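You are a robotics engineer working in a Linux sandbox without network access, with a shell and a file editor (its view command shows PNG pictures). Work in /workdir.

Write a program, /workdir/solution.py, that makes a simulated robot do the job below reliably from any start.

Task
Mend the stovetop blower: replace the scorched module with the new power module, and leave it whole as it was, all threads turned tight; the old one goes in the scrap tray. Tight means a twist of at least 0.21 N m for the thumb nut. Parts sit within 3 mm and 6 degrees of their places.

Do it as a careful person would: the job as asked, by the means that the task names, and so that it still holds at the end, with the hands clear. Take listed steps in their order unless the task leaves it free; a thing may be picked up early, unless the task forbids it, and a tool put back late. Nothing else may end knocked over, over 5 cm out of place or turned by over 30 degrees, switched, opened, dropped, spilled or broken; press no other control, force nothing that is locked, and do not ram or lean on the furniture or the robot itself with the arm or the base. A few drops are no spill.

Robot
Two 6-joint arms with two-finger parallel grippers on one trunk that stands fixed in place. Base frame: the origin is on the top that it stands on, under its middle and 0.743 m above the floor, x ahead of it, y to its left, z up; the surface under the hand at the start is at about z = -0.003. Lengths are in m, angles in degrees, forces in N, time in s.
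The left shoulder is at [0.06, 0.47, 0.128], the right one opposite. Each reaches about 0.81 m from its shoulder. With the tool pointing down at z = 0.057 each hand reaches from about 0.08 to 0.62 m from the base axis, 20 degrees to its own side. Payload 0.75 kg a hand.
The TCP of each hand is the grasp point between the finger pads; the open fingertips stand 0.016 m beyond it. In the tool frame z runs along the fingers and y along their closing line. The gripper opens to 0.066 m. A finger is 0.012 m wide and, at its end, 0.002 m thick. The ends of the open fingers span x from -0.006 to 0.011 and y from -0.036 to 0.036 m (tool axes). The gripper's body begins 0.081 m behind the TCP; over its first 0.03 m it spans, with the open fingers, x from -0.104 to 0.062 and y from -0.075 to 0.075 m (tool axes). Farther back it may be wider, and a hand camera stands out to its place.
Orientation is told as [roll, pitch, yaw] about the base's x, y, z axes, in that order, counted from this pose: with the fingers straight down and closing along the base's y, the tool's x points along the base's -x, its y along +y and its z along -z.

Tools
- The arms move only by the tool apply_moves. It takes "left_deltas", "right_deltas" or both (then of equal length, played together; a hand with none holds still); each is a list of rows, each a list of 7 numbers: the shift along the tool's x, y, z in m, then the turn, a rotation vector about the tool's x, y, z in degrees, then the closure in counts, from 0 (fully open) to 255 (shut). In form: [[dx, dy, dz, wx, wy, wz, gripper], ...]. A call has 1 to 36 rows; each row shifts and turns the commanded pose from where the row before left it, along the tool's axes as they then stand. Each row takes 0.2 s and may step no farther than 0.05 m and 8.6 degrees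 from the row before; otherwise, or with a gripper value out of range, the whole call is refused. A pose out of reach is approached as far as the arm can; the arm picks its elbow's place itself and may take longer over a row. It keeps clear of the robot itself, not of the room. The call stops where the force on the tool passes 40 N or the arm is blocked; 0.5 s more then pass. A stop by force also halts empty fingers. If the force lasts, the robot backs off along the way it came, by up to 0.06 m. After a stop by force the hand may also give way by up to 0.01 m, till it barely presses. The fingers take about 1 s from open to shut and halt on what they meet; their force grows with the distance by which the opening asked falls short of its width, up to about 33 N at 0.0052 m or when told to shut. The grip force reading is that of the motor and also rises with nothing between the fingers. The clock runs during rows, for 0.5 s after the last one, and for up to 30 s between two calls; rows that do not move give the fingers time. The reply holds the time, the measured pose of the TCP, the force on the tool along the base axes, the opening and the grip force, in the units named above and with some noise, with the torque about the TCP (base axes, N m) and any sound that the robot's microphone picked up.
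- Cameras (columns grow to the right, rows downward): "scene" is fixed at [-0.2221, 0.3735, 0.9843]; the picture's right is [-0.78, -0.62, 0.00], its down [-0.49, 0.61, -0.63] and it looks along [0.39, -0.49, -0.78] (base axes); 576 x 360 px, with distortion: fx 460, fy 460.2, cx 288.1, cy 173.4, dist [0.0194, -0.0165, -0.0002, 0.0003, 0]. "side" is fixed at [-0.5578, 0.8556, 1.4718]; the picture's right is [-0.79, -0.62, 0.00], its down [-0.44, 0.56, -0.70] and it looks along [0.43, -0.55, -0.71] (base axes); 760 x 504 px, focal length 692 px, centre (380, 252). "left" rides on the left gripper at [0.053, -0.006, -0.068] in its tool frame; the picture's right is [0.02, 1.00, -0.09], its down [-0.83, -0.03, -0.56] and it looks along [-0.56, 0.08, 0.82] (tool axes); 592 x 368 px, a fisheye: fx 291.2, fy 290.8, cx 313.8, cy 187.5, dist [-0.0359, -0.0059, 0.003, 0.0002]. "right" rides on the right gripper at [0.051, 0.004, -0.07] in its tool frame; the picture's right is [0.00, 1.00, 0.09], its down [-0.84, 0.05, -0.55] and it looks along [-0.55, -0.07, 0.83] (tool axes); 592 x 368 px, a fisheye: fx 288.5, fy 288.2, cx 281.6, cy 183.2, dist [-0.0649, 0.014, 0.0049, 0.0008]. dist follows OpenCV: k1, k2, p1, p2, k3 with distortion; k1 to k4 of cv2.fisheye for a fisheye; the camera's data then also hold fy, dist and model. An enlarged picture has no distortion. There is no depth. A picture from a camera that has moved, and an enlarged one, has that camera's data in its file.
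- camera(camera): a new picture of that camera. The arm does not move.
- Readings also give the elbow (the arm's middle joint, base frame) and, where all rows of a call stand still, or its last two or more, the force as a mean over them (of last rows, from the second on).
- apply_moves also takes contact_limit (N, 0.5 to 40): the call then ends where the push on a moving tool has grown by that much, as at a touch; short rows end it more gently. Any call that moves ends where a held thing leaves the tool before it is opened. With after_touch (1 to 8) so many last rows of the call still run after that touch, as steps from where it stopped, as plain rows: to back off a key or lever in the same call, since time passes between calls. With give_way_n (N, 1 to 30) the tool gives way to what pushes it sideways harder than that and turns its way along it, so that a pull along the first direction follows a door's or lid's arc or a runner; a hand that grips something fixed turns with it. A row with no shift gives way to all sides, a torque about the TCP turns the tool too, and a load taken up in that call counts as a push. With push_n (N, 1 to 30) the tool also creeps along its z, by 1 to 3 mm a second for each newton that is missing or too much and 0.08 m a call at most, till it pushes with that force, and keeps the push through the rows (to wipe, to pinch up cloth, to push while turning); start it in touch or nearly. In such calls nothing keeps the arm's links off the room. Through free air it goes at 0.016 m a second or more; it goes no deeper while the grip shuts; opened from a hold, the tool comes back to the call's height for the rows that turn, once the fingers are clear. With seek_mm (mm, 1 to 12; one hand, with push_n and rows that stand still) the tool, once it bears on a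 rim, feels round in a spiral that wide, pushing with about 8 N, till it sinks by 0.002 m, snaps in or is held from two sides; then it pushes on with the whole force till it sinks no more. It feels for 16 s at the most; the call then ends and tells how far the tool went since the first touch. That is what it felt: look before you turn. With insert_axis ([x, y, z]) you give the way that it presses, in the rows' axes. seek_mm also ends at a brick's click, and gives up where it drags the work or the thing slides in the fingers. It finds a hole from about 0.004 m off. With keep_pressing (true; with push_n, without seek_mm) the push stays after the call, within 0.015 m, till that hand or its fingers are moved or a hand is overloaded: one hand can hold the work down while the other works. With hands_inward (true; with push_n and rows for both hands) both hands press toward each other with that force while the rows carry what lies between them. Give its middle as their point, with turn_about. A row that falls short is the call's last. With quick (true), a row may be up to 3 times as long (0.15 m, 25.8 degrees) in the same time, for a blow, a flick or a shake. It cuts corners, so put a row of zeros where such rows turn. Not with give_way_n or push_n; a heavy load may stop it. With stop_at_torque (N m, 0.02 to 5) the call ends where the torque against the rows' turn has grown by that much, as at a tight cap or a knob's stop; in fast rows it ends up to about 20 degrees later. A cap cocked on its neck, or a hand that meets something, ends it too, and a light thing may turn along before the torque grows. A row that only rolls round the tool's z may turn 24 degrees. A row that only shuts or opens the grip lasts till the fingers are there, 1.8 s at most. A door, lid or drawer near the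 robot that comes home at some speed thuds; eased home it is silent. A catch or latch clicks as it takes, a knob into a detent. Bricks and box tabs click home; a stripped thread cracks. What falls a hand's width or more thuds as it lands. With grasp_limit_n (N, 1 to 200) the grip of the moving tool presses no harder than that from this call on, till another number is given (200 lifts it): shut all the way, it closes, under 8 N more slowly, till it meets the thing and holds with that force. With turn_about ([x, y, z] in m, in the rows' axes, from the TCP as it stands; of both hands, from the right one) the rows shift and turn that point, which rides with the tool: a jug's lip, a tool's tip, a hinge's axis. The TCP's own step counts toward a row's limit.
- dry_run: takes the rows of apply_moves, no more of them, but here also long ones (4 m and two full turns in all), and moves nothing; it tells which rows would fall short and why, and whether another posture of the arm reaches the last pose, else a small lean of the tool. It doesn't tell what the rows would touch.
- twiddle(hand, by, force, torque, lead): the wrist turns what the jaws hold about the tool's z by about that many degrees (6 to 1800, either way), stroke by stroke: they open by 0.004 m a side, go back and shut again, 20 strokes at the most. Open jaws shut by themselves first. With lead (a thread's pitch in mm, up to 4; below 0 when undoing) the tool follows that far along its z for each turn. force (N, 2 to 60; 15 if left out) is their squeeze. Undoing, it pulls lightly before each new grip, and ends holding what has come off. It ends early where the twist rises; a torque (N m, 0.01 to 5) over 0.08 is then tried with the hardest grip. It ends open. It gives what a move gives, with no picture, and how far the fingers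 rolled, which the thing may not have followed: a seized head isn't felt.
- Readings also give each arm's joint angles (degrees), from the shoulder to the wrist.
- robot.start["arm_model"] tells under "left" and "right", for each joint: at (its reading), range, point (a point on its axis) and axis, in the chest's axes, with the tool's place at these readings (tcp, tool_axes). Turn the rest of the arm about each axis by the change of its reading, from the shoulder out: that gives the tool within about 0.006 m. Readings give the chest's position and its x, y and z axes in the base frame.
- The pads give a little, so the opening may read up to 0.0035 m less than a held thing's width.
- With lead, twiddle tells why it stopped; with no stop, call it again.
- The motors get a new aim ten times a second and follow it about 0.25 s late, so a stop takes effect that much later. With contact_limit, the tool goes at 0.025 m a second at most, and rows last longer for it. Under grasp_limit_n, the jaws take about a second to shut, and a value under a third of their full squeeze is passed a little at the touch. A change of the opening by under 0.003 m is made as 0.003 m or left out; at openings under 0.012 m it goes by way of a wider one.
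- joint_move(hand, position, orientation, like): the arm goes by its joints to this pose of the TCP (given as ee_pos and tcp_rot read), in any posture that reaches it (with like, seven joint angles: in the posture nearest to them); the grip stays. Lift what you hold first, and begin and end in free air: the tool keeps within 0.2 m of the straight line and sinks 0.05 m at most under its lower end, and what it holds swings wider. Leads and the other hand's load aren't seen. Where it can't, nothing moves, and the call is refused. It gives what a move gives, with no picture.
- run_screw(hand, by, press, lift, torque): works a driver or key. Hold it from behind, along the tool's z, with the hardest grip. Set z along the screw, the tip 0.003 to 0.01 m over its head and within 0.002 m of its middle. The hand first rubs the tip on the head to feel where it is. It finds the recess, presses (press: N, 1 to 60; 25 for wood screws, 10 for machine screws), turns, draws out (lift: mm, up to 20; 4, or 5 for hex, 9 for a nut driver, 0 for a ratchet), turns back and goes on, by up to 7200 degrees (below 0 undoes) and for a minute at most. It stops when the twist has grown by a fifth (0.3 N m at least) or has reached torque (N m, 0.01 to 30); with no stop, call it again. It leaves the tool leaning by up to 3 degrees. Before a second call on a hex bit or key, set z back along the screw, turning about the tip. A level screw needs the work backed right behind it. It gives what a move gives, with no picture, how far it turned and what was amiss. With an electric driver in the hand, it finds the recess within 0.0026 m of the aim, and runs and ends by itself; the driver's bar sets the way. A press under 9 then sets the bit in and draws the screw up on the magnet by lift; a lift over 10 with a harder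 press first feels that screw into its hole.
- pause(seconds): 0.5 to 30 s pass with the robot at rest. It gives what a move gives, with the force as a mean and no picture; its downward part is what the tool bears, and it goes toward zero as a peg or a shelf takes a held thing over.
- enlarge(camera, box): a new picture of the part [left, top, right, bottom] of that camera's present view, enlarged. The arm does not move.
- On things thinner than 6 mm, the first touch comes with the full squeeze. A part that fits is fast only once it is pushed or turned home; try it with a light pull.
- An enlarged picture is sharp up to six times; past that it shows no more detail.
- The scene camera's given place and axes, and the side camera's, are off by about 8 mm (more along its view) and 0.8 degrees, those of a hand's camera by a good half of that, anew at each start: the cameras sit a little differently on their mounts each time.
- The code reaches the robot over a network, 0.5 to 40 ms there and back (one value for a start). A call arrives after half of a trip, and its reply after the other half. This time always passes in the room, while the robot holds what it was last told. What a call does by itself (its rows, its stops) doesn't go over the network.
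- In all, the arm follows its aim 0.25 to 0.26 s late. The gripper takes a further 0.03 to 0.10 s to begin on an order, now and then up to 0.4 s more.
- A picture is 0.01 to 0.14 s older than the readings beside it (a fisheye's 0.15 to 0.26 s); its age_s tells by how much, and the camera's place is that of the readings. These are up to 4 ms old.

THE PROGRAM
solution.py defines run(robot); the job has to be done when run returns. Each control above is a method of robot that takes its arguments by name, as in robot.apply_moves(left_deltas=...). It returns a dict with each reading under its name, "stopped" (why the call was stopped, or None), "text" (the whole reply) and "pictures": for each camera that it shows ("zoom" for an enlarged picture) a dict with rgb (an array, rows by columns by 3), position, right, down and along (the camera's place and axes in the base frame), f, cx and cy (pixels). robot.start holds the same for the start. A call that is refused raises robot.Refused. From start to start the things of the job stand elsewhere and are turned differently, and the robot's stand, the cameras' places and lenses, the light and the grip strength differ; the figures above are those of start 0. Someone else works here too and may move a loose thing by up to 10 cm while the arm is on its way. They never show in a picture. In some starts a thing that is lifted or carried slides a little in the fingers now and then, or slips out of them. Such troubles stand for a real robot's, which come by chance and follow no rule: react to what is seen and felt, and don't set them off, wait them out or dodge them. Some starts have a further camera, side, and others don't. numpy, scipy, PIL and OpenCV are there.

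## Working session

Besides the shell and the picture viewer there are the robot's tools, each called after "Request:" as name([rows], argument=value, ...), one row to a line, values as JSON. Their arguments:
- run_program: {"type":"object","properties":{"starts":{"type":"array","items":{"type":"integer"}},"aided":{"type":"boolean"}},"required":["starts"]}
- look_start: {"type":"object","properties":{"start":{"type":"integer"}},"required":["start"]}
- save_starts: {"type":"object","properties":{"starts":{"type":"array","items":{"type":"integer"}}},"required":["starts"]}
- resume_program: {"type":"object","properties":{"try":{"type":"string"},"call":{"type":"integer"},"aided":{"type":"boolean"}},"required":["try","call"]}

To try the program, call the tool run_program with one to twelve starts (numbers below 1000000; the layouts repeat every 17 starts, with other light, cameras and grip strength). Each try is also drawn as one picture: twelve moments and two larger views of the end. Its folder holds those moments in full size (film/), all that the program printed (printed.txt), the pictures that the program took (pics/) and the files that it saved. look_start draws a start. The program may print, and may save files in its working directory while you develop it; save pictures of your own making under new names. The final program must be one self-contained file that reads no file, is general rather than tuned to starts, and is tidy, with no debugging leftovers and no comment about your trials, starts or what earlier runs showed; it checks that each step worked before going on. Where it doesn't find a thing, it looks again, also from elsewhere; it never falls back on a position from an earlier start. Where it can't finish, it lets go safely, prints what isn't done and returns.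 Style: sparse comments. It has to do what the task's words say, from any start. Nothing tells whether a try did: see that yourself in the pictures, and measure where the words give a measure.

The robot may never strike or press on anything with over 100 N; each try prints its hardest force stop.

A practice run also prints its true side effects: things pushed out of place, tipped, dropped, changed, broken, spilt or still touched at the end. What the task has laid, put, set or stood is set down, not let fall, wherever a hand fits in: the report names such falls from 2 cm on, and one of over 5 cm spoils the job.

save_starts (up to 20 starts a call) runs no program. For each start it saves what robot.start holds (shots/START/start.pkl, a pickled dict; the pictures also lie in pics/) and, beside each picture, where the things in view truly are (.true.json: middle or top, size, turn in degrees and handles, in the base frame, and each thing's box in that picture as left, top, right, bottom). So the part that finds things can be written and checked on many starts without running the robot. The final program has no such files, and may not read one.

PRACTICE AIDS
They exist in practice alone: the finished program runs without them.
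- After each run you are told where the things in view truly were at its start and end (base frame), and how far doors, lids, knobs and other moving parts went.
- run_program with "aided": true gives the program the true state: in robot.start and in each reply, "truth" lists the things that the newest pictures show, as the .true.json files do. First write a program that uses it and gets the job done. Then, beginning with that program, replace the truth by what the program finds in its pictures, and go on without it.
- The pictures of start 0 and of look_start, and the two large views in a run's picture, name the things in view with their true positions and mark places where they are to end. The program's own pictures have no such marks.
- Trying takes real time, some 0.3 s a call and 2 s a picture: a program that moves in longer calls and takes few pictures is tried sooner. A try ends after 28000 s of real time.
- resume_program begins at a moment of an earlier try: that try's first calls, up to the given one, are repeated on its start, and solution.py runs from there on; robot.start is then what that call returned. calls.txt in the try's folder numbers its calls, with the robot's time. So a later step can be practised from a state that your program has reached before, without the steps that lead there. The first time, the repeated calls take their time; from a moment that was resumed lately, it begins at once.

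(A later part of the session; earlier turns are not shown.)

Request:
run_program(starts=[184,185,186,187,188,189,190,191,192,193,194,199], aided=false)

```text
start 184: the program ran to its end; ended at 2067 s after 1070 calls; force stops 0; side effects: none; picture: runs/051_start184/film.png
truly, at the start (base frame, m): blower foot middle [0.083, 0.171, 0.07], turned -122.0 degrees; power module middle [0.204, -0.013, 0.003], turned -113.0 degrees; copper plate middle [0.083, 0.171, 0.085], turned -122.0 degrees; heat sink middle [0.083, 0.171, 0.107], turned -122.0 degrees; motor bracket middle [0.073, 0.177, 0.143], turned -122.0 degrees; propeller middle [0.049, 0.192, 0.148], turned -122.0 degrees; thumb nut middle [0.108, 0.21, 0.139], turned -122.0 degrees; thumb nut middle [0.059, 0.131, 0.141], turned -42.0 degrees; scorched module middle [0.083, 0.171, 0.076], turned -122.0 degrees; scrap top [0.158, -0.248, 0.001], turned -89.0 degrees; leaflet middle [0.382, 0.276, 0.14], turned -96.0 degrees; scrap tray middle [0.158, -0.248, 0.009], turned -89.0 degrees
truly, at the end (base frame, m): blower foot middle [0.093, 0.164, 0.07], turned -130.0 degrees; power module middle [0.093, 0.164, 0.076], turned -40.0 degrees; copper plate middle [0.093, 0.165, 0.085], turned -130.0 degrees; heat sink middle [0.092, 0.164, 0.107], turned -130.0 degrees; motor bracket middle [0.083, 0.172, 0.143], turned -130.0 degrees; propeller middle [0.062, 0.19, 0.148], turned -130.0 degrees; thumb nut middle [0.123, 0.2, 0.139], turned -20.0 degrees; thumb nut middle [0.063, 0.128, 0.139], turned 35.0 degrees; scorched module middle [0.156, -0.253, 0.007], turned -179.0 degrees; scrap top [0.158, -0.248, 0.001], turned -89.0 degrees; leaflet middle [0.382, 0.276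, 0.14], turned -96.0 degrees; scrap tray middle [0.158, -0.248, 0.009], turned -89.0 degrees
The blower is mended, and the scorched module is in the scrap tray.

start 185: the program ran to its end; ended at 2883 s after 1570 calls; force stops 0; side effects: none; picture: runs/051_start185/film.png
truly, at the start (base frame, m): blower foot middle [0.163, -0.01, 0.07], turned -66.0 degrees; power module middle [0.177, 0.148, 0.003], turned 120.0 degrees; copper plate middle [0.163, -0.01, 0.084], turned -66.0 degrees; heat sink middle [0.163, -0.01, 0.105], turned -66.0 degrees; motor bracket middle [0.152, -0.015, 0.141], turned -66.0 degrees; propeller middle [0.127, -0.026, 0.146], turned -66.0 degrees; thumb nut middle [0.145, 0.033, 0.137], turned -66.0 degrees; thumb nut middle [0.182, -0.052, 0.139], turned 33.0 degrees; scrap top [0.196, -0.244, 0.001], turned -96.0 degrees; leaflet middle [0.394, 0.283, 0.129], turned -91.0 degrees; scrap tray middle [0.196, -0.244, 0.009], turned -96.0 degrees
truly, at the end (base frame, m): blower foot middle [0.141, 0.007, 0.07], turned -71.0 degrees; power module middle [0.141, 0.008, 0.075], turned 19.0 degrees; copper plate middle [0.141, 0.007, 0.084], turned -71.0 degrees; heat sink middle [0.141, 0.008, 0.105], turned -71.0 degrees; motor bracket middle [0.13, 0.004, 0.141], turned -71.0 degrees; propeller middle [0.105, -0.005, 0.146], turned -71.0 degrees; thumb nut middle [0.126, 0.051, 0.138], turned -165.0 degrees; thumb nut middle [0.156, -0.036, 0.137], turned -178.0 degrees; scorched module middle [0.194, -0.244, 0.007], turned 175.0 degrees; scrap top [0.196, -0.244, 0.001], turned -96.0 degrees; leaflet middle [0.394, 0.283, 0.129], turned -91.0 degrees; scrap tray middle [0.196, -0.244, 0.009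], turned -96.0 degrees
Mishap: the heat sink doesn't go onto the studs
The blower is mended, and the scorched module is in the scrap tray.

start 186: the program ran to its end; ended at 2744 s after 1512 calls; force stops 0; side effects: none; picture: runs/051_start186/film.png
truly, at the start (base frame, m): blower foot middle [0.161, 0.017, 0.072], turned -108.0 degrees; power module middle [0.199, 0.189, 0.005], turned -54.0 degrees; heat sink middle [0.161, 0.017, 0.109], turned -107.0 degrees; motor bracket middle [0.149, 0.02, 0.145], turned -107.0 degrees; propeller middle [0.122, 0.029, 0.15], turned -107.0 degrees; thumb nut middle [0.175, 0.061, 0.142], turned -11.0 degrees; thumb nut middle [0.147, -0.028, 0.141], turned -107.0 degrees; scorched module middle [0.161, 0.017, 0.078], turned -107.0 degrees; scrap top [0.09, -0.226, 0.003], turned -23.0 degrees; leaflet middle [0.446, 0.29, 0.139], turned -86.0 degrees; scrap tray middle [0.09, -0.226, 0.011], turned -23.0 degrees
truly, at the end (base frame, m): blower foot middle [0.165, 0.022, 0.072], turned -106.0 degrees; power module middle [0.165, 0.023, 0.078], turned -107.0 degrees; copper plate middle [0.165, 0.022, 0.087], turned -107.0 degrees; heat sink middle [0.165, 0.023, 0.109], turned -106.0 degrees; motor bracket middle [0.154, 0.026, 0.145], turned -107.0 degrees; propeller middle [0.128, 0.034, 0.15], turned -107.0 degrees; thumb nut middle [0.178, 0.067, 0.141], turned -178.0 degrees; thumb nut middle [0.152, -0.023, 0.141], turned 1.0 degrees; scorched module middle [0.094, -0.228, 0.008], turned -113.0 degrees; scrap top [0.09, -0.226, 0.003], turned -23.0 degrees; leaflet middle [0.446, 0.29, 0.139], turned -86.0 degrees; scrap tray middle [0.09, -0.226, 0.011], turned -23.0 degrees
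Mishap: the heat sink doesn't go onto the studs
The blower is mended, and the scorched module is in the scrap tray.

start 187: the program ran to its end; ended at 2283 s after 1217 calls; force stops 0; side effects: none; picture: runs/051_start187/film.png
truly, at the start (base frame, m): blower foot middle [0.129, 0.068, 0.077], turned -10.0 degrees; power module middle [0.099, -0.051, 0.003], turned -172.0 degrees; copper plate middle [0.129, 0.068, 0.093], turned -10.0 degrees; heat sink middle [0.129, 0.068, 0.117], turned -10.0 degrees; motor bracket middle [0.126, 0.055, 0.156], turned -10.0 degrees; propeller middle [0.121, 0.025, 0.162], turned -10.0 degrees; thumb nut middle [0.078, 0.077, 0.152], turned -10.0 degrees; thumb nut middle [0.179, 0.059, 0.153], turned 65.0 degrees; scorched module middle [0.129, 0.068, 0.083], turned -10.0 degrees; scrap top [0.069, -0.234, 0.0], turned 6.0 degrees; leaflet middle [0.449, 0.2, 0.136], turned -81.0 degrees
truly, at the end (base frame, m): blower foot middle [0.132, 0.071, 0.077], turned -14.0 degrees; power module middle [0.132, 0.07, 0.083], turned 166.0 degrees; copper plate middle [0.132, 0.071, 0.093], turned -14.0 degrees; heat sink middle [0.133, 0.071, 0.117], turned -14.0 degrees; motor bracket middle [0.129, 0.058, 0.156], turned -14.0 degrees; propeller middle [0.121, 0.028, 0.162], turned -14.0 degrees; thumb nut middle [0.082, 0.083, 0.152], turned -36.0 degrees; thumb nut middle [0.182, 0.058, 0.152], turned 173.0 degrees; scorched module middle [0.066, -0.237, 0.007], turned 97.0 degrees; scrap top [0.069, -0.234, 0.0], turned 6.0 degrees; leaflet middle [0.451, 0.201, 0.136], turned -81.0 degrees; scrap tray middle [0.069, -0.234, 0.009], turned 6.0 degrees
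Mishap: stopped in row 10 (left hand): the held thing left the tool; the commanded pose is now the measured one
The blower is mended, and the scorched module is in the scrap tray.

start 188: the program ran to its end; ended at 2251 s after 1165 calls; force stops 0; side effects: none; picture: runs/051_start188/film.png
truly, at the start (base frame, m): blower foot middle [0.257, -0.101, 0.076], turned -91.0 degrees; power module middle [0.273, 0.095, -0.001], turned 111.0 degrees; copper plate middle [0.257, -0.101, 0.093], turned -91.0 degrees; heat sink middle [0.257, -0.101, 0.117], turned -91.0 degrees; motor bracket middle [0.243, -0.101, 0.158], turned -91.0 degrees; propeller middle [0.212, -0.1, 0.164], turned -91.0 degrees; thumb nut middle [0.259, -0.048, 0.155], turned -61.0 degrees; thumb nut middle [0.256, -0.154, 0.154], turned -91.0 degrees; scorched module middle [0.257, -0.101, 0.082], turned -91.0 degrees; scrap top [0.218, -0.299, -0.004], turned -89.0 degrees; leaflet middle [0.481, 0.306, 0.118], turned -78.0 degrees; scrap tray middle [0.218, -0.299, 0.004], turned -89.0 degrees
truly, at the end (base frame, m): blower foot middle [0.258, -0.1, 0.076], turned -93.0 degrees; power module middle [0.258, -0.1, 0.082], turned 178.0 degrees; copper plate middle [0.258, -0.1, 0.093], turned -93.0 degrees; heat sink middle [0.258, -0.1, 0.117], turned -92.0 degrees; motor bracket middle [0.245, -0.1, 0.158], turned -92.0 degrees; propeller middle [0.213, -0.098, 0.164], turned -92.0 degrees; thumb nut middle [0.261, -0.047, 0.154], turned 108.0 degrees; thumb nut middle [0.255, -0.153, 0.154], turned 112.0 degrees; scorched module middle [0.221, -0.305, 0.003], turned -179.0 degrees; scrap top [0.218, -0.299, -0.004], turned -89.0 degrees; scrap tray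 middle [0.218, -0.299, 0.004], turned -89.0 degrees; leaflet middle [0.481, 0.306, 0.118], turned -78.0 degrees
The blower is mended, and the scorched module is in the scrap tray.

start 189: the program ran to its end; ended at 2563 s after 1368 calls; force stops 0; side effects: none; picture: runs/051_start189/film.png
truly, at the start (base frame, m): blower foot middle [0.135, -0.053, 0.081], turned -68.0 degrees; power module middle [0.151, 0.073, 0.002], turned -180.0 degrees; copper plate middle [0.135, -0.053, 0.097], turned -68.0 degrees; heat sink middle [0.135, -0.053, 0.122], turned -68.0 degrees; motor bracket middle [0.122, -0.058, 0.164], turned -68.0 degrees; propeller middle [0.092, -0.07, 0.17], turned -68.0 degrees; thumb nut middle [0.115, -0.003, 0.161], turned -135.0 degrees; thumb nut middle [0.155, -0.104, 0.162], turned 54.0 degrees; scorched module middle [0.135, -0.053, 0.087], turned -68.0 degrees; scrap top [0.136, -0.288, 0.0], turned -87.0 degrees; leaflet middle [0.446, 0.212, 0.12], turned -99.0 degrees; scrap tray middle [0.136, -0.288, 0.008], turned -87.0 degrees
truly, at the end (base frame, m): blower foot middle [0.13, -0.046, 0.081], turned -70.0 degrees; power module middle [0.131, -0.046, 0.087], turned -160.0 degrees; copper plate middle [0.13, -0.046, 0.097], turned -70.0 degrees; heat sink middle [0.13, -0.045, 0.122], turned -70.0 degrees; motor bracket middle [0.117, -0.05, 0.164], turned -70.0 degrees; propeller middle [0.086, -0.061, 0.17], turned -70.0 degrees; thumb nut middle [0.112, 0.005, 0.16], turned 60.0 degrees; thumb nut middle [0.149, -0.097, 0.16], turned -140.0 degrees; scorched module middle [0.132, -0.294, 0.006], turned -177.0 degrees; scrap top [0.136, -0.288, 0.0], turned -87.0 degrees; scrap tray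 middle [0.136, -0.288, 0.008], turned -87.0 degrees; leaflet middle [0.446, 0.212, 0.12], turned -99.0 degrees
Mishap: the heat sink doesn't go onto the studs
The blower is mended, and the scorched module is in the scrap tray.

start 190: the program ran to its end; ended at 2362 s after 1142 calls; force stops 0; side effects: none; picture: runs/051_start190/film.png
truly, at the start (base frame, m): blower foot middle [0.248, 0.117, 0.078], turned -110.0 degrees; power module middle [0.112, 0.013, 0.0], turned 177.0 degrees; copper plate middle [0.248, 0.117, 0.095], turned -110.0 degrees; heat sink middle [0.248, 0.117, 0.119], turned -110.0 degrees; motor bracket middle [0.235, 0.122, 0.161], turned -110.0 degrees; propeller middle [0.205, 0.133, 0.167], turned -110.0 degrees; thumb nut middle [0.266, 0.168, 0.157], turned 0.0 degrees; thumb nut middle [0.229, 0.067, 0.156], turned -110.0 degrees; scorched module middle [0.248, 0.117, 0.084], turned -110.0 degrees; scrap top [0.051, -0.173, -0.002], turned -88.0 degrees; leaflet middle [0.466, 0.385, 0.132], turned -84.0 degrees
truly, at the end (base frame, m): blower foot middle [0.258, 0.11, 0.078], turned -120.0 degrees; power module middle [0.258, 0.11, 0.084], turned 60.0 degrees; copper plate middle [0.258, 0.109, 0.095], turned -120.0 degrees; heat sink middle [0.258, 0.109, 0.119], turned -120.0 degrees; motor bracket middle [0.246, 0.116, 0.161], turned -120.0 degrees; propeller middle [0.219, 0.132, 0.167], turned -120.0 degrees; thumb nut middle [0.285, 0.156, 0.156], turned -152.0 degrees; thumb nut middle [0.231, 0.063, 0.156], turned -43.0 degrees; scorched module middle [0.055, -0.173, 0.004], turned -178.0 degrees; scrap top [0.051, -0.173, -0.002], turned -88.0 degrees; leaflet middle [0.466,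 0.385, 0.132], turned -84.0 degrees
The blower is mended, and the scorched module is in the scrap tray.

start 191: the program ran to its end; ended at 889 s after 398 calls; force stops 0; side effects: none; picture: runs/051_start191/film.png
truly, at the start (base frame, m): blower foot middle [0.185, -0.064, 0.073], turned -92.0 degrees; power module middle [-0.004, -0.181, -0.002], turned -175.0 degrees; copper plate middle [0.185, -0.064, 0.089], turned -92.0 degrees; heat sink middle [0.185, -0.064, 0.113], turned -92.0 degrees; motor bracket middle [0.172, -0.064, 0.153], turned -92.0 degrees; propeller middle [0.141, -0.063, 0.159], turned -92.0 degrees; thumb nut middle [0.187, -0.012, 0.15], turned -33.0 degrees; thumb nut middle [0.183, -0.116, 0.151], turned 156.0 degrees; scorched module middle [0.185, -0.064, 0.079], turned -92.0 degrees; scrap top [0.191, -0.242, -0.004], turned -104.0 degrees; leaflet middle [0.386, 0.395, 0.132], turned -106.0 degrees; scrap tray middle [0.191, -0.242, 0.004], turned -104.0 degrees
truly, at the end (base frame, m): blower foot middle [0.184, -0.063, 0.073], turned -93.0 degrees; power module middle [0.184, -0.063, 0.079], turned 87.0 degrees; copper plate middle [0.054, -0.143, -0.004], turned -75.0 degrees; heat sink middle [0.315, -0.063, 0.011], turned 90.0 degrees; motor bracket middle [0.354, -0.199, 0.026], turned 30.0 degrees; propeller middle [0.363, -0.215, 0.051], turned 30.0 degrees; thumb nut middle [0.276, 0.058, -0.001], turned 61.0 degrees; thumb nut middle [0.395, -0.302, -0.001], turned 120.0 degrees; scorched module middle [0.193, -0.245, 0.002], turned -14.0 degrees; scrap top [0.191, -0.242, -0.004], turned -104.0 degrees; leaflet middle [0.386, 0.395, 0.132], turned -106.0 degrees; scrap tray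 middle [0.191, -0.242, 0.004], turned -104.0 degrees
Mishap: there is no room to put the copper plate down
Mishap: there is no room to put the copper plate down
Mishap: there is no room to put the copper plate down
Mishap: there is no room to put the copper plate down
Mishap: there is no room to put the copper plate down
Mishap: there is no room to put the copper plate down
Mishap: there is no room to put the copper plate down
Not done: put the copper plate on; put the heat sink on; put the motor bracket on; put the second nut on; put the first nut on; tighten the nuts; turn the blower as it stood; clear the left hand; clear the right hand.

start 192: the program ran to its end; ended at 2212 s after 1143 calls; force stops 0; side effects: none; picture: runs/051_start192/film.png
truly, at the start (base frame, m): blower foot middle [0.2, 0.204, 0.074], turned -121.0 degrees; power module middle [0.098, -0.159, -0.001], turned -124.0 degrees; copper plate middle [0.2, 0.204, 0.09], turned -121.0 degrees; heat sink middle [0.2, 0.204, 0.114], turned -121.0 degrees; motor bracket middle [0.188, 0.211, 0.153], turned -121.0 degrees; propeller middle [0.162, 0.227, 0.159], turned -121.0 degrees; thumb nut middle [0.226, 0.249, 0.151], turned -158.0 degrees; thumb nut middle [0.173, 0.16, 0.151], turned -180.0 degrees; scrap top [0.155, -0.021, -0.003], turned -62.0 degrees; leaflet middle [0.447, 0.245, 0.127], turned -97.0 degrees
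truly, at the end (base frame, m): blower foot middle [0.194, 0.207, 0.074], turned -123.0 degrees; power module middle [0.194, 0.208, 0.08], turned 57.0 degrees; copper plate middle [0.194, 0.208, 0.09], turned -122.0 degrees; heat sink middle [0.194, 0.208, 0.114], turned -123.0 degrees; motor bracket middle [0.182, 0.215, 0.153], turned -123.0 degrees; propeller middle [0.156, 0.232, 0.159], turned -123.0 degrees; thumb nut middle [0.222, 0.251, 0.149], turned -41.0 degrees; thumb nut middle [0.166, 0.164, 0.149], turned 86.0 degrees; scorched module middle [0.153, -0.019, 0.003], turned -152.0 degrees; scrap top [0.155, -0.021, -0.003], turned -62.0 degrees; leaflet middle [0.447, 0.245, 0.127], turned -97.0 degrees
The blower is mended, and the scorched module is in the scrap tray.

start 193: the program ran to its end; ended at 2183 s after 1096 calls; force stops 0; side effects: none; picture: runs/051_start193/film.png
truly, at the start (base frame, m): blower foot middle [0.285, 0.029, 0.07], turned -86.0 degrees; power module middle [0.08, 0.072, 0.0], turned 7.0 degrees; copper plate middle [0.285, 0.029, 0.086], turned -86.0 degrees; heat sink middle [0.285, 0.029, 0.108], turned -86.0 degrees; motor bracket middle [0.273, 0.028, 0.146], turned -86.0 degrees; propeller middle [0.244, 0.026, 0.151], turned -86.0 degrees; thumb nut middle [0.282, 0.078, 0.142], turned -86.0 degrees; thumb nut middle [0.289, -0.02, 0.143], turned -161.0 degrees; scorched module middle [0.285, 0.029, 0.076], turned -86.0 degrees; scrap top [0.147, -0.274, -0.002], turned -79.0 degrees; leaflet middle [0.462, 0.165, 0.121], turned -95.0 degrees; scrap tray middle [0.147, -0.274, 0.006], turned -79.0 degrees
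truly, at the end (base frame, m): blower foot middle [0.296, 0.033, 0.07], turned -92.0 degrees; power module middle [0.296, 0.033, 0.076], turned 88.0 degrees; copper plate middle [0.296, 0.032, 0.086], turned -92.0 degrees; heat sink middle [0.296, 0.033, 0.108], turned -92.0 degrees; motor bracket middle [0.283, 0.033, 0.146], turned -92.0 degrees; propeller middle [0.254, 0.034, 0.151], turned -92.0 degrees; thumb nut middle [0.298, 0.081, 0.142], turned -77.0 degrees; thumb nut middle [0.295, -0.016, 0.142], turned 45.0 degrees; scorched module middle [0.145, -0.276, 0.004], turned -168.0 degrees; scrap top [0.147, -0.274, -0.002], turned -79.0 degrees; scrap tray middle [0.147, -0.274, 0.006], turned -79.0 degrees; leaflet middle [0.462, 0.165, 0.121], turned -95.0 degrees
The blower is mended, and the scorched module is in the scrap tray.

start 194: the program ran to its end; ended at 2212 s after 1114 calls; force stops 0; side effects: none; picture: runs/051_start194/film.png
truly, at the start (base frame, m): blower foot middle [0.199, 0.185, 0.067], turned -107.0 degrees; power module middle [0.172, -0.008, -0.003], turned -82.0 degrees; copper plate middle [0.199, 0.185, 0.082], turned -107.0 degrees; heat sink middle [0.199, 0.185, 0.105], turned -107.0 degrees; motor bracket middle [0.187, 0.188, 0.142], turned -107.0 degrees; propeller middle [0.159, 0.197, 0.148], turned -107.0 degrees; thumb nut middle [0.213, 0.231, 0.14], turned 102.0 degrees; thumb nut middle [0.185, 0.138, 0.138], turned -107.0 degrees; scrap top [0.223, -0.11, -0.005], turned 130.0 degrees; leaflet middle [0.398, 0.236, 0.123], turned -94.0 degrees
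truly, at the end (base frame, m): blower foot middle [0.202, 0.19, 0.067], turned -116.0 degrees; power module middle [0.203, 0.19, 0.073], turned -26.0 degrees; copper plate middle [0.202, 0.19, 0.082], turned -116.0 degrees; heat sink middle [0.203, 0.19, 0.105], turned -116.0 degrees; motor bracket middle [0.191, 0.195, 0.142], turned -116.0 degrees; propeller middle [0.165, 0.207, 0.148], turned -116.0 degrees; thumb nut middle [0.224, 0.234, 0.139], turned 133.0 degrees; thumb nut middle [0.181, 0.146, 0.138], turned -47.0 degrees; scorched module middle [0.222, -0.109, 0.001], turned 131.0 degrees; scrap top [0.223, -0.11, -0.005], turned 130.0 degrees; leaflet middle [0.398, 0.236, 0.123], turned -94.0 degrees
The blower is mended, and the scorched module is in the scrap tray.

start 199: the program ran to its end; ended at 1992 s after 1070 calls; force stops 0; side effects: none; picture: runs/051_start199/film.png
truly, at the start (base frame, m): blower foot middle [0.092, -0.126, 0.072], turned -137.0 degrees; power module middle [0.207, -0.093, 0.004], turned -137.0 degrees; copper plate middle [0.092, -0.126, 0.087], turned -137.0 degrees; heat sink middle [0.092, -0.126, 0.108], turned -137.0 degrees; motor bracket middle [0.084, -0.117, 0.144], turned -137.0 degrees; propeller middle [0.064, -0.097, 0.15], turned -137.0 degrees; thumb nut middle [0.126, -0.094, 0.141], turned -137.0 degrees; thumb nut middle [0.058, -0.159, 0.141], turned 100.0 degrees; scorched module middle [0.092, -0.126, 0.077], turned -137.0 degrees; scrap top [0.237, -0.335, 0.003], turned -92.0 degrees; leaflet middle [0.39, 0.294, 0.133], turned -91.0 degrees; scrap tray middle [0.237, -0.335, 0.011], turned -92.0 degrees
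truly, at the end (base frame, m): blower foot middle [0.099, -0.116, 0.072], turned -137.0 degrees; power module middle [0.099, -0.116, 0.078], turned 133.0 degrees; copper plate middle [0.1, -0.116, 0.087], turned -137.0 degrees; heat sink middle [0.1, -0.116, 0.108], turned -137.0 degrees; motor bracket middle [0.091, -0.107, 0.144], turned -137.0 degrees; propeller middle [0.072, -0.086, 0.15], turned -137.0 degrees; thumb nut middle [0.134, -0.084, 0.141], turned 51.0 degrees; thumb nut middle [0.065, -0.148, 0.14], turned -169.0 degrees; scorched module middle [0.232, -0.336, 0.008], turned 180.0 degrees; scrap top [0.237, -0.335, 0.003], turned -92.0 degrees; leaflet middle [0.39, 0.294, 0.133], turned -91.0 degrees; scrap tray middle [0.237, -0.335, 0.011], turned -92.0 degrees
The blower is mended, and the scorched module is in the scrap tray.
```

```bash
cd /workdir; ls runs/051_start191/pics | grep zoom.png | sed 's/_.*//' | sort -n | tail -20 | tr '\n' ','; N=$(ls runs/051_start191/pics | grep zoom.png | sed 's/_.*//' | sort -n | tail -16 | head -8 | tr '\n' ',' | sed 's/,$//'); ./pm_ 051_start191 4 300 $N && cp pics/m.png pics/m191.png; tail -60 runs/051_start191/calls.txt | awk '{if($4=="enlarge"){printf "[%s] ",$1} else printf "%s", substr($4,1,1)}'
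```

```text
399,401,404,406,408,410,412,414,416,418,420,422,424,426,428,430,432,433,435,443,aaaa[343] a[345] a[347] a[349] a[351] a[353] a[355] a[357] a[359] a[361] a[363] a[365] a[367] a[369] a[371] a[373] a[375] a[377] a[379] a[381] a[383] a[385] [386] a[388] aaaaaa[395] aaa
```

View /workdir/runs/051_start191/film.png

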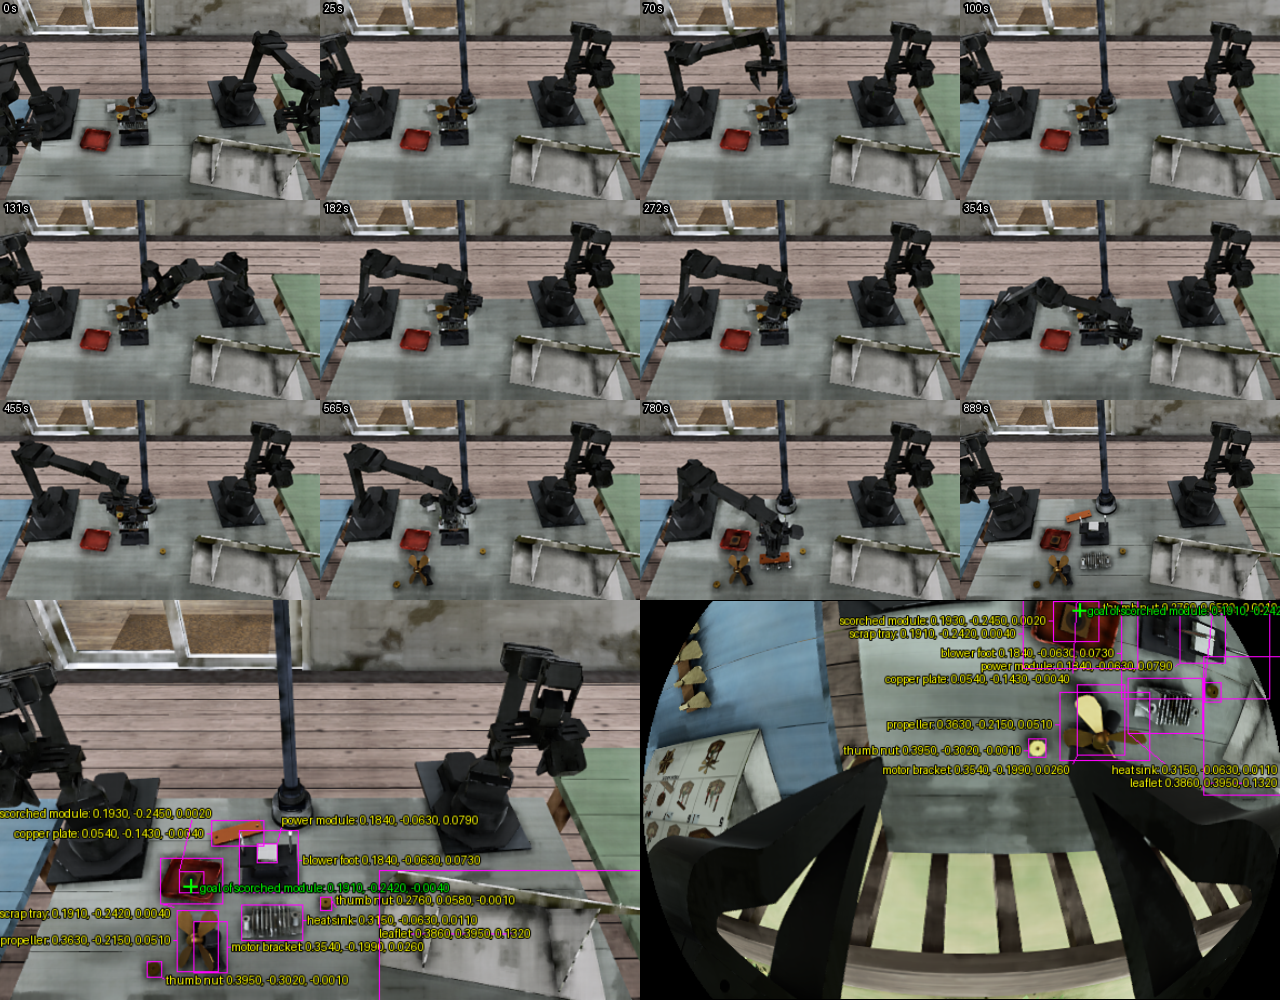

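```bash
cd /workdir; N=$(ls runs/051_start191/pics | grep zoom.png | sed 's/_.*//' | sort -n | tail -23 | head -8 | tr '\n' ',' | sed 's/,$//'); echo $N; ./pm_ 051_start191 4 320 $N && cp pics/m.png pics/m191.png;  tail -95 runs/051_start191/calls.txt | head -45| awk '{if($4=="enlarge"){printf "[%s] ",$1} else printf "%s", substr($4,1,1)}'
```

```text
393,395,397,399,401,404,406,408
[304] aaaaaaaaaaaaaaaaaaaaaa[327] aa[330] aaaaaaaaaaaa[343] a[345] a[347] a
```

View /workdir/pics/m191.png

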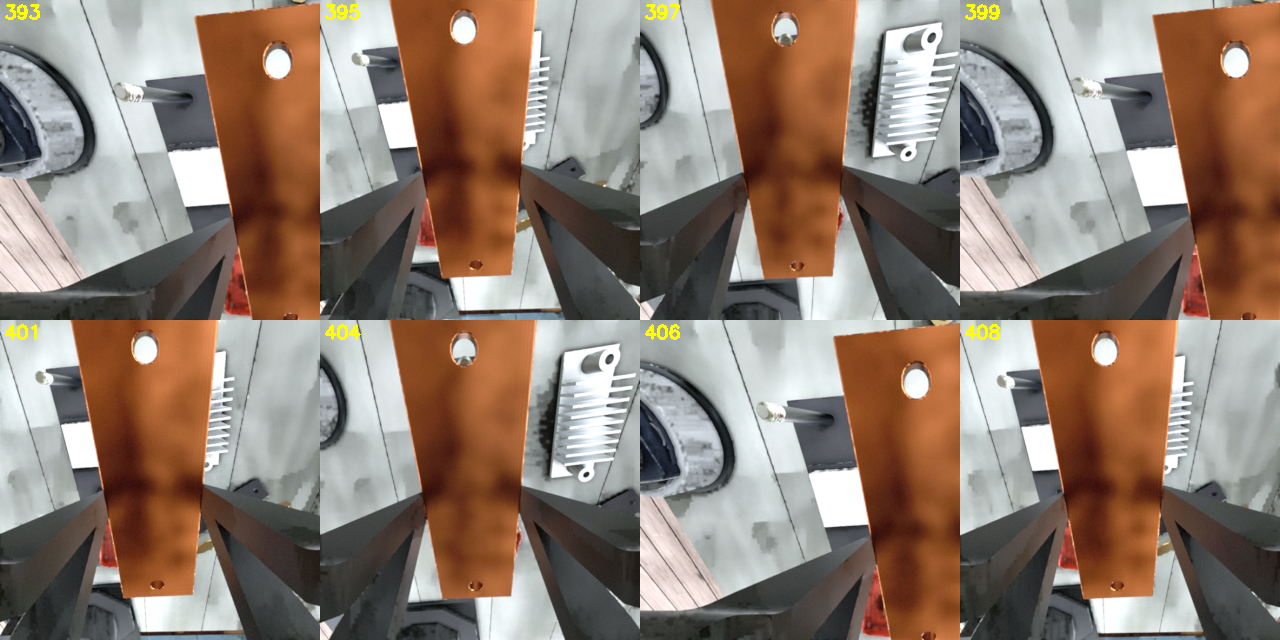

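```bash
cd /workdir; cat runs/051_start191/pics/397_zoom.json | head -c 900; echo; sed -n 1,60p dev/parts/3_vision.py; cat dev/parts/2_models.py
```

```text
{"position": [0.1908, -0.0233, 0.2615], "right": [0.9809, -0.194, 0.0134], "down": [-0.1693, -0.8181, 0.5497], "along": [-0.0956, -0.5414, -0.8353], "f": 381.2, "cx": 264.2, "cy": 377.7, "age_s": 0.196}
# ---------------------------------------------------------------- vision

def camera_pose(picture):
    u, _, v = np.linalg.svd(np.column_stack([picture[k] for k in ("right", "down", "along")]))
    return pose(picture["position"], u @ v)


def pixels(lens, points):
    """Picture places of points that are given in the camera's own axes."""
    if lens.get("model") == "fisheye":
        radius = length(points[..., :2]) + 1e-12
        angle = np.arctan2(radius, points[..., 2]).clip(max=1.4)
        gain = angle * np.polyval([*lens["dist"][::-1], 1], angle ** 2) / radius
    else:
        gain = 1 / points[..., 2].clip(min=1e-4)
    return points[..., :2] * gain[..., None] * [lens["f"], lens.get("fy", lens["f"])] + [lens["cx"], lens["cy"]]


def sample(image, places):
    return cv2.remap(image, places.astype("f4"), None, cv2.INTER_LINEAR, borderValue=(90, 90, 90))


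def tint(colour, image):
    """How well each pixel of a white-balanced plan view has this colour, from 0 to 1."""
    r, g, b = cv2.split(cv2.GaussianBlur(image, (0, 0), 1) + 6)
    warm, red = (r - b) / (r + b), (r - g) / (r + g)
    if colour == "brass":
        return np.clip(np.minimum(warm * 6 - 0.5, 3.6 - red * 8), 0, 1)
    if colour == "red":
        return np.clip(red * 8 - 1.6, 0, 1)
    if colour == "warm":
        return np.clip(warm * 6 - 1, 0, 1)
    level = (r + g + b) / 3
    level = level / (cv2.medianBlur((level / 2).clip(0, 255).astype("u1"), 101) * 2.0 + 1)
    return np.clip(np.minimum(level * 5 - 5, 2 - abs(warm) * 8), 0, 1)


class View:
    """A hand camera's picture, with the joint angles at which it was taken."""

    def __init__(self, arm, picture):
        self.arm, self.q, self.gap, self.lens = arm, arm.q, arm.gap, picture
        self.mount = inverse(arm.forward(arm.q)) @ camera_pose(picture)
        image = np.asarray(picture["rgb"], "f4") / arm.white
        self.image = cv2.GaussianBlur(image * np.float32(130 / max(np.percentile(image, 80), 15)), (0, 0), 0.8)
        self.size = np.array(image.shape[1::-1])

    def tool(self, errors=None):
        return self.arm.tool(self.q, errors)

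    def camera(self, errors=None):
        return self.tool(errors) @ nudge(self.mount, (self.arm.errors if errors is None else errors)[11:17])

    def shows(self, points, covers=()):
        camera = self.camera()
        local = apply(inverse(camera), points)
        places = pixels(self.lens, local)
        shown = (places > 4).all(1) & (places < self.size - 5).all(1) & (unit(local)[:, 2] > 0.55)
        shown[shown] = ~fingers(self.gap).at(self.tool()).hides(camera[:3, 3], points[shown], self.arm.doubt)
        for cover in covers:
# ---------------------------------------------------------------- the parts, in mm at scale 1

STUD_X, STUD_TOP = 50, 156.5
SEAT = {"foot": 0, "module": 78, "copper": 90, "sink": 98, "bracket": 136, "nut": 144}
SHAFT, BLADE_PLANE = shift(z=24.5) @ turn(x=90), 37
BLADE = ((9, 4), (25, 11), (48, 16), (65, 12), (71.5, 4))


def seat(kind, scale, x=0):
    return shift(x * scale * MM, 0, SEAT[kind] * scale * MM)


def bores(z):
    return [(x, 0, z, 3.2) for x in (-STUD_X, STUD_X)]


def propeller():
    blade = np.array([(r, side * w, t) for r, w in BLADE for side in (-1, 1) for t in (-1, 1)])
    blades = [apply(shift(z=BLADE_PLANE) @ turn(z=90 * k) @ turn(x=20), blade) for k in range(4)]
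    return [apply(SHAFT, solid) for solid in blades + [drum(0, 0, 11, (30, 53.5), 16)]]


def model(kind, scale):
    studs = (-STUD_X, STUD_X)
    if kind == "foot":
        rims = [block((-24, 24), (s * 21, s * 24), (78, 80.5)) for s in (-1, 1)]
        solids = [block((-62, 62), (-42, 42), (0, 7.5)), block((-62, 62), (-26, 26), (70, 78))]
        solids += rims + [apply(turn(z=90), rim) for rim in rims]
        solids += [np.vstack([drum(x, 0, 2.5, (78, STUD_TOP - 0.6), 16), drum(x, 0, 1.9, [STUD_TOP], 16)]) for x in studs]
        return Shape.build(solids, (), scale)
    if kind == "module":
        return Shape.build([block((-20, 20), (-20, 20), (0, 12))], (), scale, 1.5)
    if kind == "copper":
        return Shape.build([block((-60, 60), (-20, 20), (0, 8))], bores(8), scale)
    if kind == "sink":
        fins = [block((x - 1.1, x + 1.1), (-25, 25), (5, 38)) for x in np.linspace(-36, 36, 9)]
        tubes = [drum(x, 0, 8, (5, 38)) for x in studs]
        return Shape.build([block((-62, 62), (-25, 25), (0, 5))] + fins + tubes, bores(38), scale, 4)
    if kind == "bracket":
        solids = [block((-60, 60), (-15, 15), (0, 7)), apply(SHAFT, drum(0, 0, 14.2, (-16, 26)))]
        return Shape.build(solids + propeller(), bores(7), scale)
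    if kind == "nut":
        return Shape.build([drum(0, 0, 12.8, (5, 15), 36), drum(0, 0, 7, (0, 5))], [(0, 0, 15, 3)], scale)
    walls = [block((-62, 62), (s * 44.5, s * 47.5), (4, 24)) for s in (-1, 1)]
    walls += [block((s * 59, s * 62), (-47.5, 47.5), (4, 24)) for s in (-1, 1)]
    return Shape.build(walls + [block((-62, 62), (-47.5, 47.5), (0, 4))], spacing=5)


FINGER = Shape.build([np.vstack([block((-2.6, 7.8), (0, 1.5), [16.8]), block((-20, 21), (6, 26), [-36]),
                                 block((-27, 27), (8.5, 28), (-55, -72))])], spacing=4)
PALM = Shape.build([block((-20, 20), (-30, 30), (-58, -78)), block((-22, 22), (-75, 75), (-78, -102)),
                    block((40, 64), (-17, 17), (-68, -125)), block((-108, 40), (-23, 23), (-90, -140)),
                    block((-35, 35), (-35, 35), (-100, -230))], spacing=8)
PAD = shift(2.6 * MM, 0, 16.8 * MM)
SLEEVE = Shape.build([drum(0, 0, 42, (-30, 330), 8)], spacing=15)
POLE = Shape.build([np.vstack([drum(0, 0, 58, (-10, 25), 12), drum(0, 0, 36, [125], 12)]),
                    np.vstack([drum(0, 0, 24, (0, 110), 8), drum(-200, 0, 24, (0, 600), 8)])], spacing=10)
BASES = [Shape.build([block((-90, 190), (y - 110, y + 110), (-10, 25)), drum(60, y, 90, (25, 180), 12)], spacing=15)
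         for y in (-470, 470)]
LEAFLET = Shape.build([block((0, 192), (-210, 210), (0, 4)),
                       np.vstack([block((1, 5), (-210, 210), [4]), block((150, 154), (-210, 210), [265])])], spacing=12)


def easel(margin):
    """A wedge round the leaflet and its stand, with that margin (mm) at the foot and a wide one at the top."""
    foot = block((-margin, 192 + 2 * margin), (-210 - 2 * margin, 210 + 2 * margin), (0, 10))
    return Shape.build([np.vstack([foot, block((145, 230), (-250, 250), [295])])], spacing=10)


def fingers(gap):
    return Shape.union([FINGER.at(np.diag([1, side, 1, 1.0]) @ shift(y=gap / 2)) for side in (-1, 1)])
```

```bash
cd /workdir; rm -rf runs/051_start18[478]/pics runs/051_start19*/pics; cat > dev/t21.py <<'E'
import glob,sys,numpy as np
np.set_printoptions(suppress=True,precision=2)
for word in ('copper','heat','motor'):
  R=[]
  for f in sorted(glob.glob('/workdir/runs/0[34]*/log.txt')):
    if f.split('/')[-2]<'036': continue
    on=False
    for l in open(f):
        w=l.replace('[',' ').replace(']',' ').split()
        if len(w)<2: continue
        if w[1]=='tuned': yaw=float(w[5])
        if w[1]=='=====': on=w[2]=='put_on' and w[3]==word;lk=None;n=0;ent=None;bad=False
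        if not on: continue
        if w[1]=='INJECT': bad=True
        if w[1:3]==['look','blower'] and n==0: lk=np.array(w[4:],float)
        if w[1]=='entry':
            d=np.array(w[4:6],float);e=np.array(w[6:],float)
            if d.min()<2.2: n+=1
            elif ent is None: ent=e;n+=1
        if w[1]=='mounted' and not bad and lk is not None and ent is not None:
            c,s=np.cos(np.radians(yaw)),np.sin(np.radians(yaw));M=np.array([[c,s],[-s,c]])
            R.append([*M@lk[:2],lk[2],*M@ent[:2],n]);on=False
            if word=='heat' and n>2: print(f.split('/')[-2],np.array(R[-1]))
  R=np.array(R);print(word,len(R),'tries',np.bincount(R[:,5].astype(int)),'\n mean',R.mean(0),'\n sd',R.std(0),'\n sd of entry if look ignored',(R[:,3:5]+R[:,:2]).std(0),'corr',np.corrcoef(R[:,0],R[:,3])[0,1].round(2),np.corrcoef(R[:,1],R[:,4])[0,1].round(2))
E
python3 dev/t21.py; for s in 184 185 186 187 188 189 190 192 193 194 199; do echo -n "$s "; done; echo
```

```text
copper 40 tries [ 0 29  2  5  0  3  0  0  0  0  0  0  1] 
 mean [ 0.12 -0.26  0.72 -0.06  0.13  1.88] 
 sd [0.42 0.71 0.78 0.54 0.48 2.  ] 
 sd of entry if look ignored [0.56 0.77] corr -0.35 -0.21
037_start45 [ 1.09 -0.51  1.1  -0.08 -0.18  9.  ]
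038_start39 [-1.01 -0.52  2.    1.22  1.2   9.  ]
039_start24 [-5.54 -0.37  1.6   0.29  0.09 11.  ]
044_start501 [ 0.76 -0.57  1.1   0.03 -0.22  3.  ]
044_start506 [ 0.61 -1.04  0.9  -0.24  1.55 13.  ]
047_start514 [-0.36 -0.92  0.    0.4   0.02  5.  ]
047_start521 [-0.31 -0.63  1.3   0.98 -0.09 10.  ]
048_start525 [ 0.49 -1.55  2.6  -0.05  2.01  7.  ]
048_start527 [-0.06  1.41  1.3  -0.15 -1.35 16.  ]
048_start535 [ 1.11 -0.47 -0.7  -0.34 -0.73  5.  ]
heat 40 tries [ 0 25  5  1  0  2  0  1  0  2  1  1  0  1  0  0  1] 
 mean [ 0.01 -0.37  0.94  0.01  0.17  3.08] 
 sd [1.07 0.64 0.93 0.57 0.68 3.82] 
 sd of entry if look ignored [1.06 0.49] corr -0.29 -0.72
motor 37 tries [ 0 33  3  0  0  0  1] 
 mean [-0.03 -0.16  0.26  0.02  0.09  1.22] 
 sd [0.43 0.33 0.62 0.44 0.39 0.84] 
 sd of entry if look ignored [0.6 0.5] corr -0.06 -0.07
184 185 186 187 188 189 190 192 193 194 199 
```

```bash
cd /workdir; sed -i "s/if word=='heat' and n>2/if word!='heat' and n>2/" dev/t21.py; python3 dev/t21.py | grep start; awk '/put_on heat sink/{f=1} /put_on motor/{f=0} f' runs/039_start24/log.txt | grep -E "look blower|AGAIN|mounted|entry" | cut -c1-90 | head -20;  grep -B3 "put_on heat sink" runs/039_start24/log.txt | cut -c1-100
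```

```text
036_start36 [-0.26 -0.65  1.7  -0.11  0.8   3.  ]
036_start46 [ 0.61  0.93  0.9  -1.27 -0.17  5.  ]
037_start45 [ 0.57  0.29  0.9  -1.77  0.71  5.  ]
039_start32 [ 0.   -0.98  0.6   0.65  0.48  3.  ]
044_start502 [ 0.57 -0.41  0.3  -0.33  0.15  5.  ]
044_start508 [-0.74 -0.44  1.4   0.49  0.11 12.  ]
047_start517 [-0.6  -1.12  1.8  -0.61  2.01  3.  ]
048_start525 [-0.29 -2.51  2.5   0.05 -0.13  3.  ]
048_start532 [ 0.74 -0.84  1.3  -1.01  0.33  3.  ]
039_start32 [ 0.23 -0.21  0.6   0.31 -0.03  6.  ]
467 look blower 0.57 [1.3 5.4 1.6 0.1 -0.0 -0.1]
478 entry 0 0 [-0.2 0.0] [0.0 0.7 57.2 0.1 -0.2 -0.1]
491 entry 0 0 [0.2 -0.6] [0.4 0.1 57.4 -0.5 0.0 -0.1]
503 entry 0 0 [0.3 -0.6] [1.3 -0.0 57.3 -0.6 -0.1 0.2]
522 entry 0 0 [0.4 -0.4] [-1.4 0.2 57.1 -0.5 -0.1 -0.0]
531 entry 0 0 [0.2 -0.6] [-0.1 1.0 57.3 -0.4 0.1 0.1]
538 entry 0 0 [0.2 -0.6] [0.1 -1.3 57.4 -0.5 -0.0 0.0]
546 entry 0 0 [0.1 -0.6] [1.5 1.6 57.4 -0.4 0.2 0.2]
553 entry 0 0 [0.4 -0.4] [-1.8 -1.5 57.2 -0.5 -0.1 -0.2]
561 entry 0 0 [0.1 -0.7] [1.6 -1.9 57.4 -0.5 0.2 0.0]
579 entry 0 0 [0.6 -0.4] [-1.8 1.7 57.0 -0.7 -0.2 0.0]
581 AGAIN the heat sink doesn't go onto the studs
587 look blower 0.56 [-1.6 -4.9 0.0 0.0 -0.0 0.2]
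597 entry 0 0 [4.2 4.5] [-0.0 -0.3 52.8 0.3 0.4 -0.2]
599 entry 0 0 [10.3 12.3] [0.2 -0.6 45.8 1.4 0.7 -0.2]
601 entry 0 0 [17.4 21.2] [0.2 -0.6 37.8 2.7 1.4 -0.2]
605 mounted heat sink [0.3 -0.5 -0.6 0.5 0.1 -0.1]
608 look blower 0.62 [0.3 -0.3 0.1 -0.1 -0.0 -0.2]
453   moved [0.6 0.1 0.3 0.3 1.7 1.4] [0.1 0.9 -0.2] [-0.0 -2.4 -5.3 -0.0 7.7 0.0] [-0.9 16.5 8.5 1.
454 look blower 0.63 [0.2 -0.1 -1.6 -0.1 0.0 0.3]
454 misfit copper plate 0.76 [-0.6 -0.6 2.6 -0.4 1.7 -0.2]
454 ===== put_on heat sink 1068 1134
```

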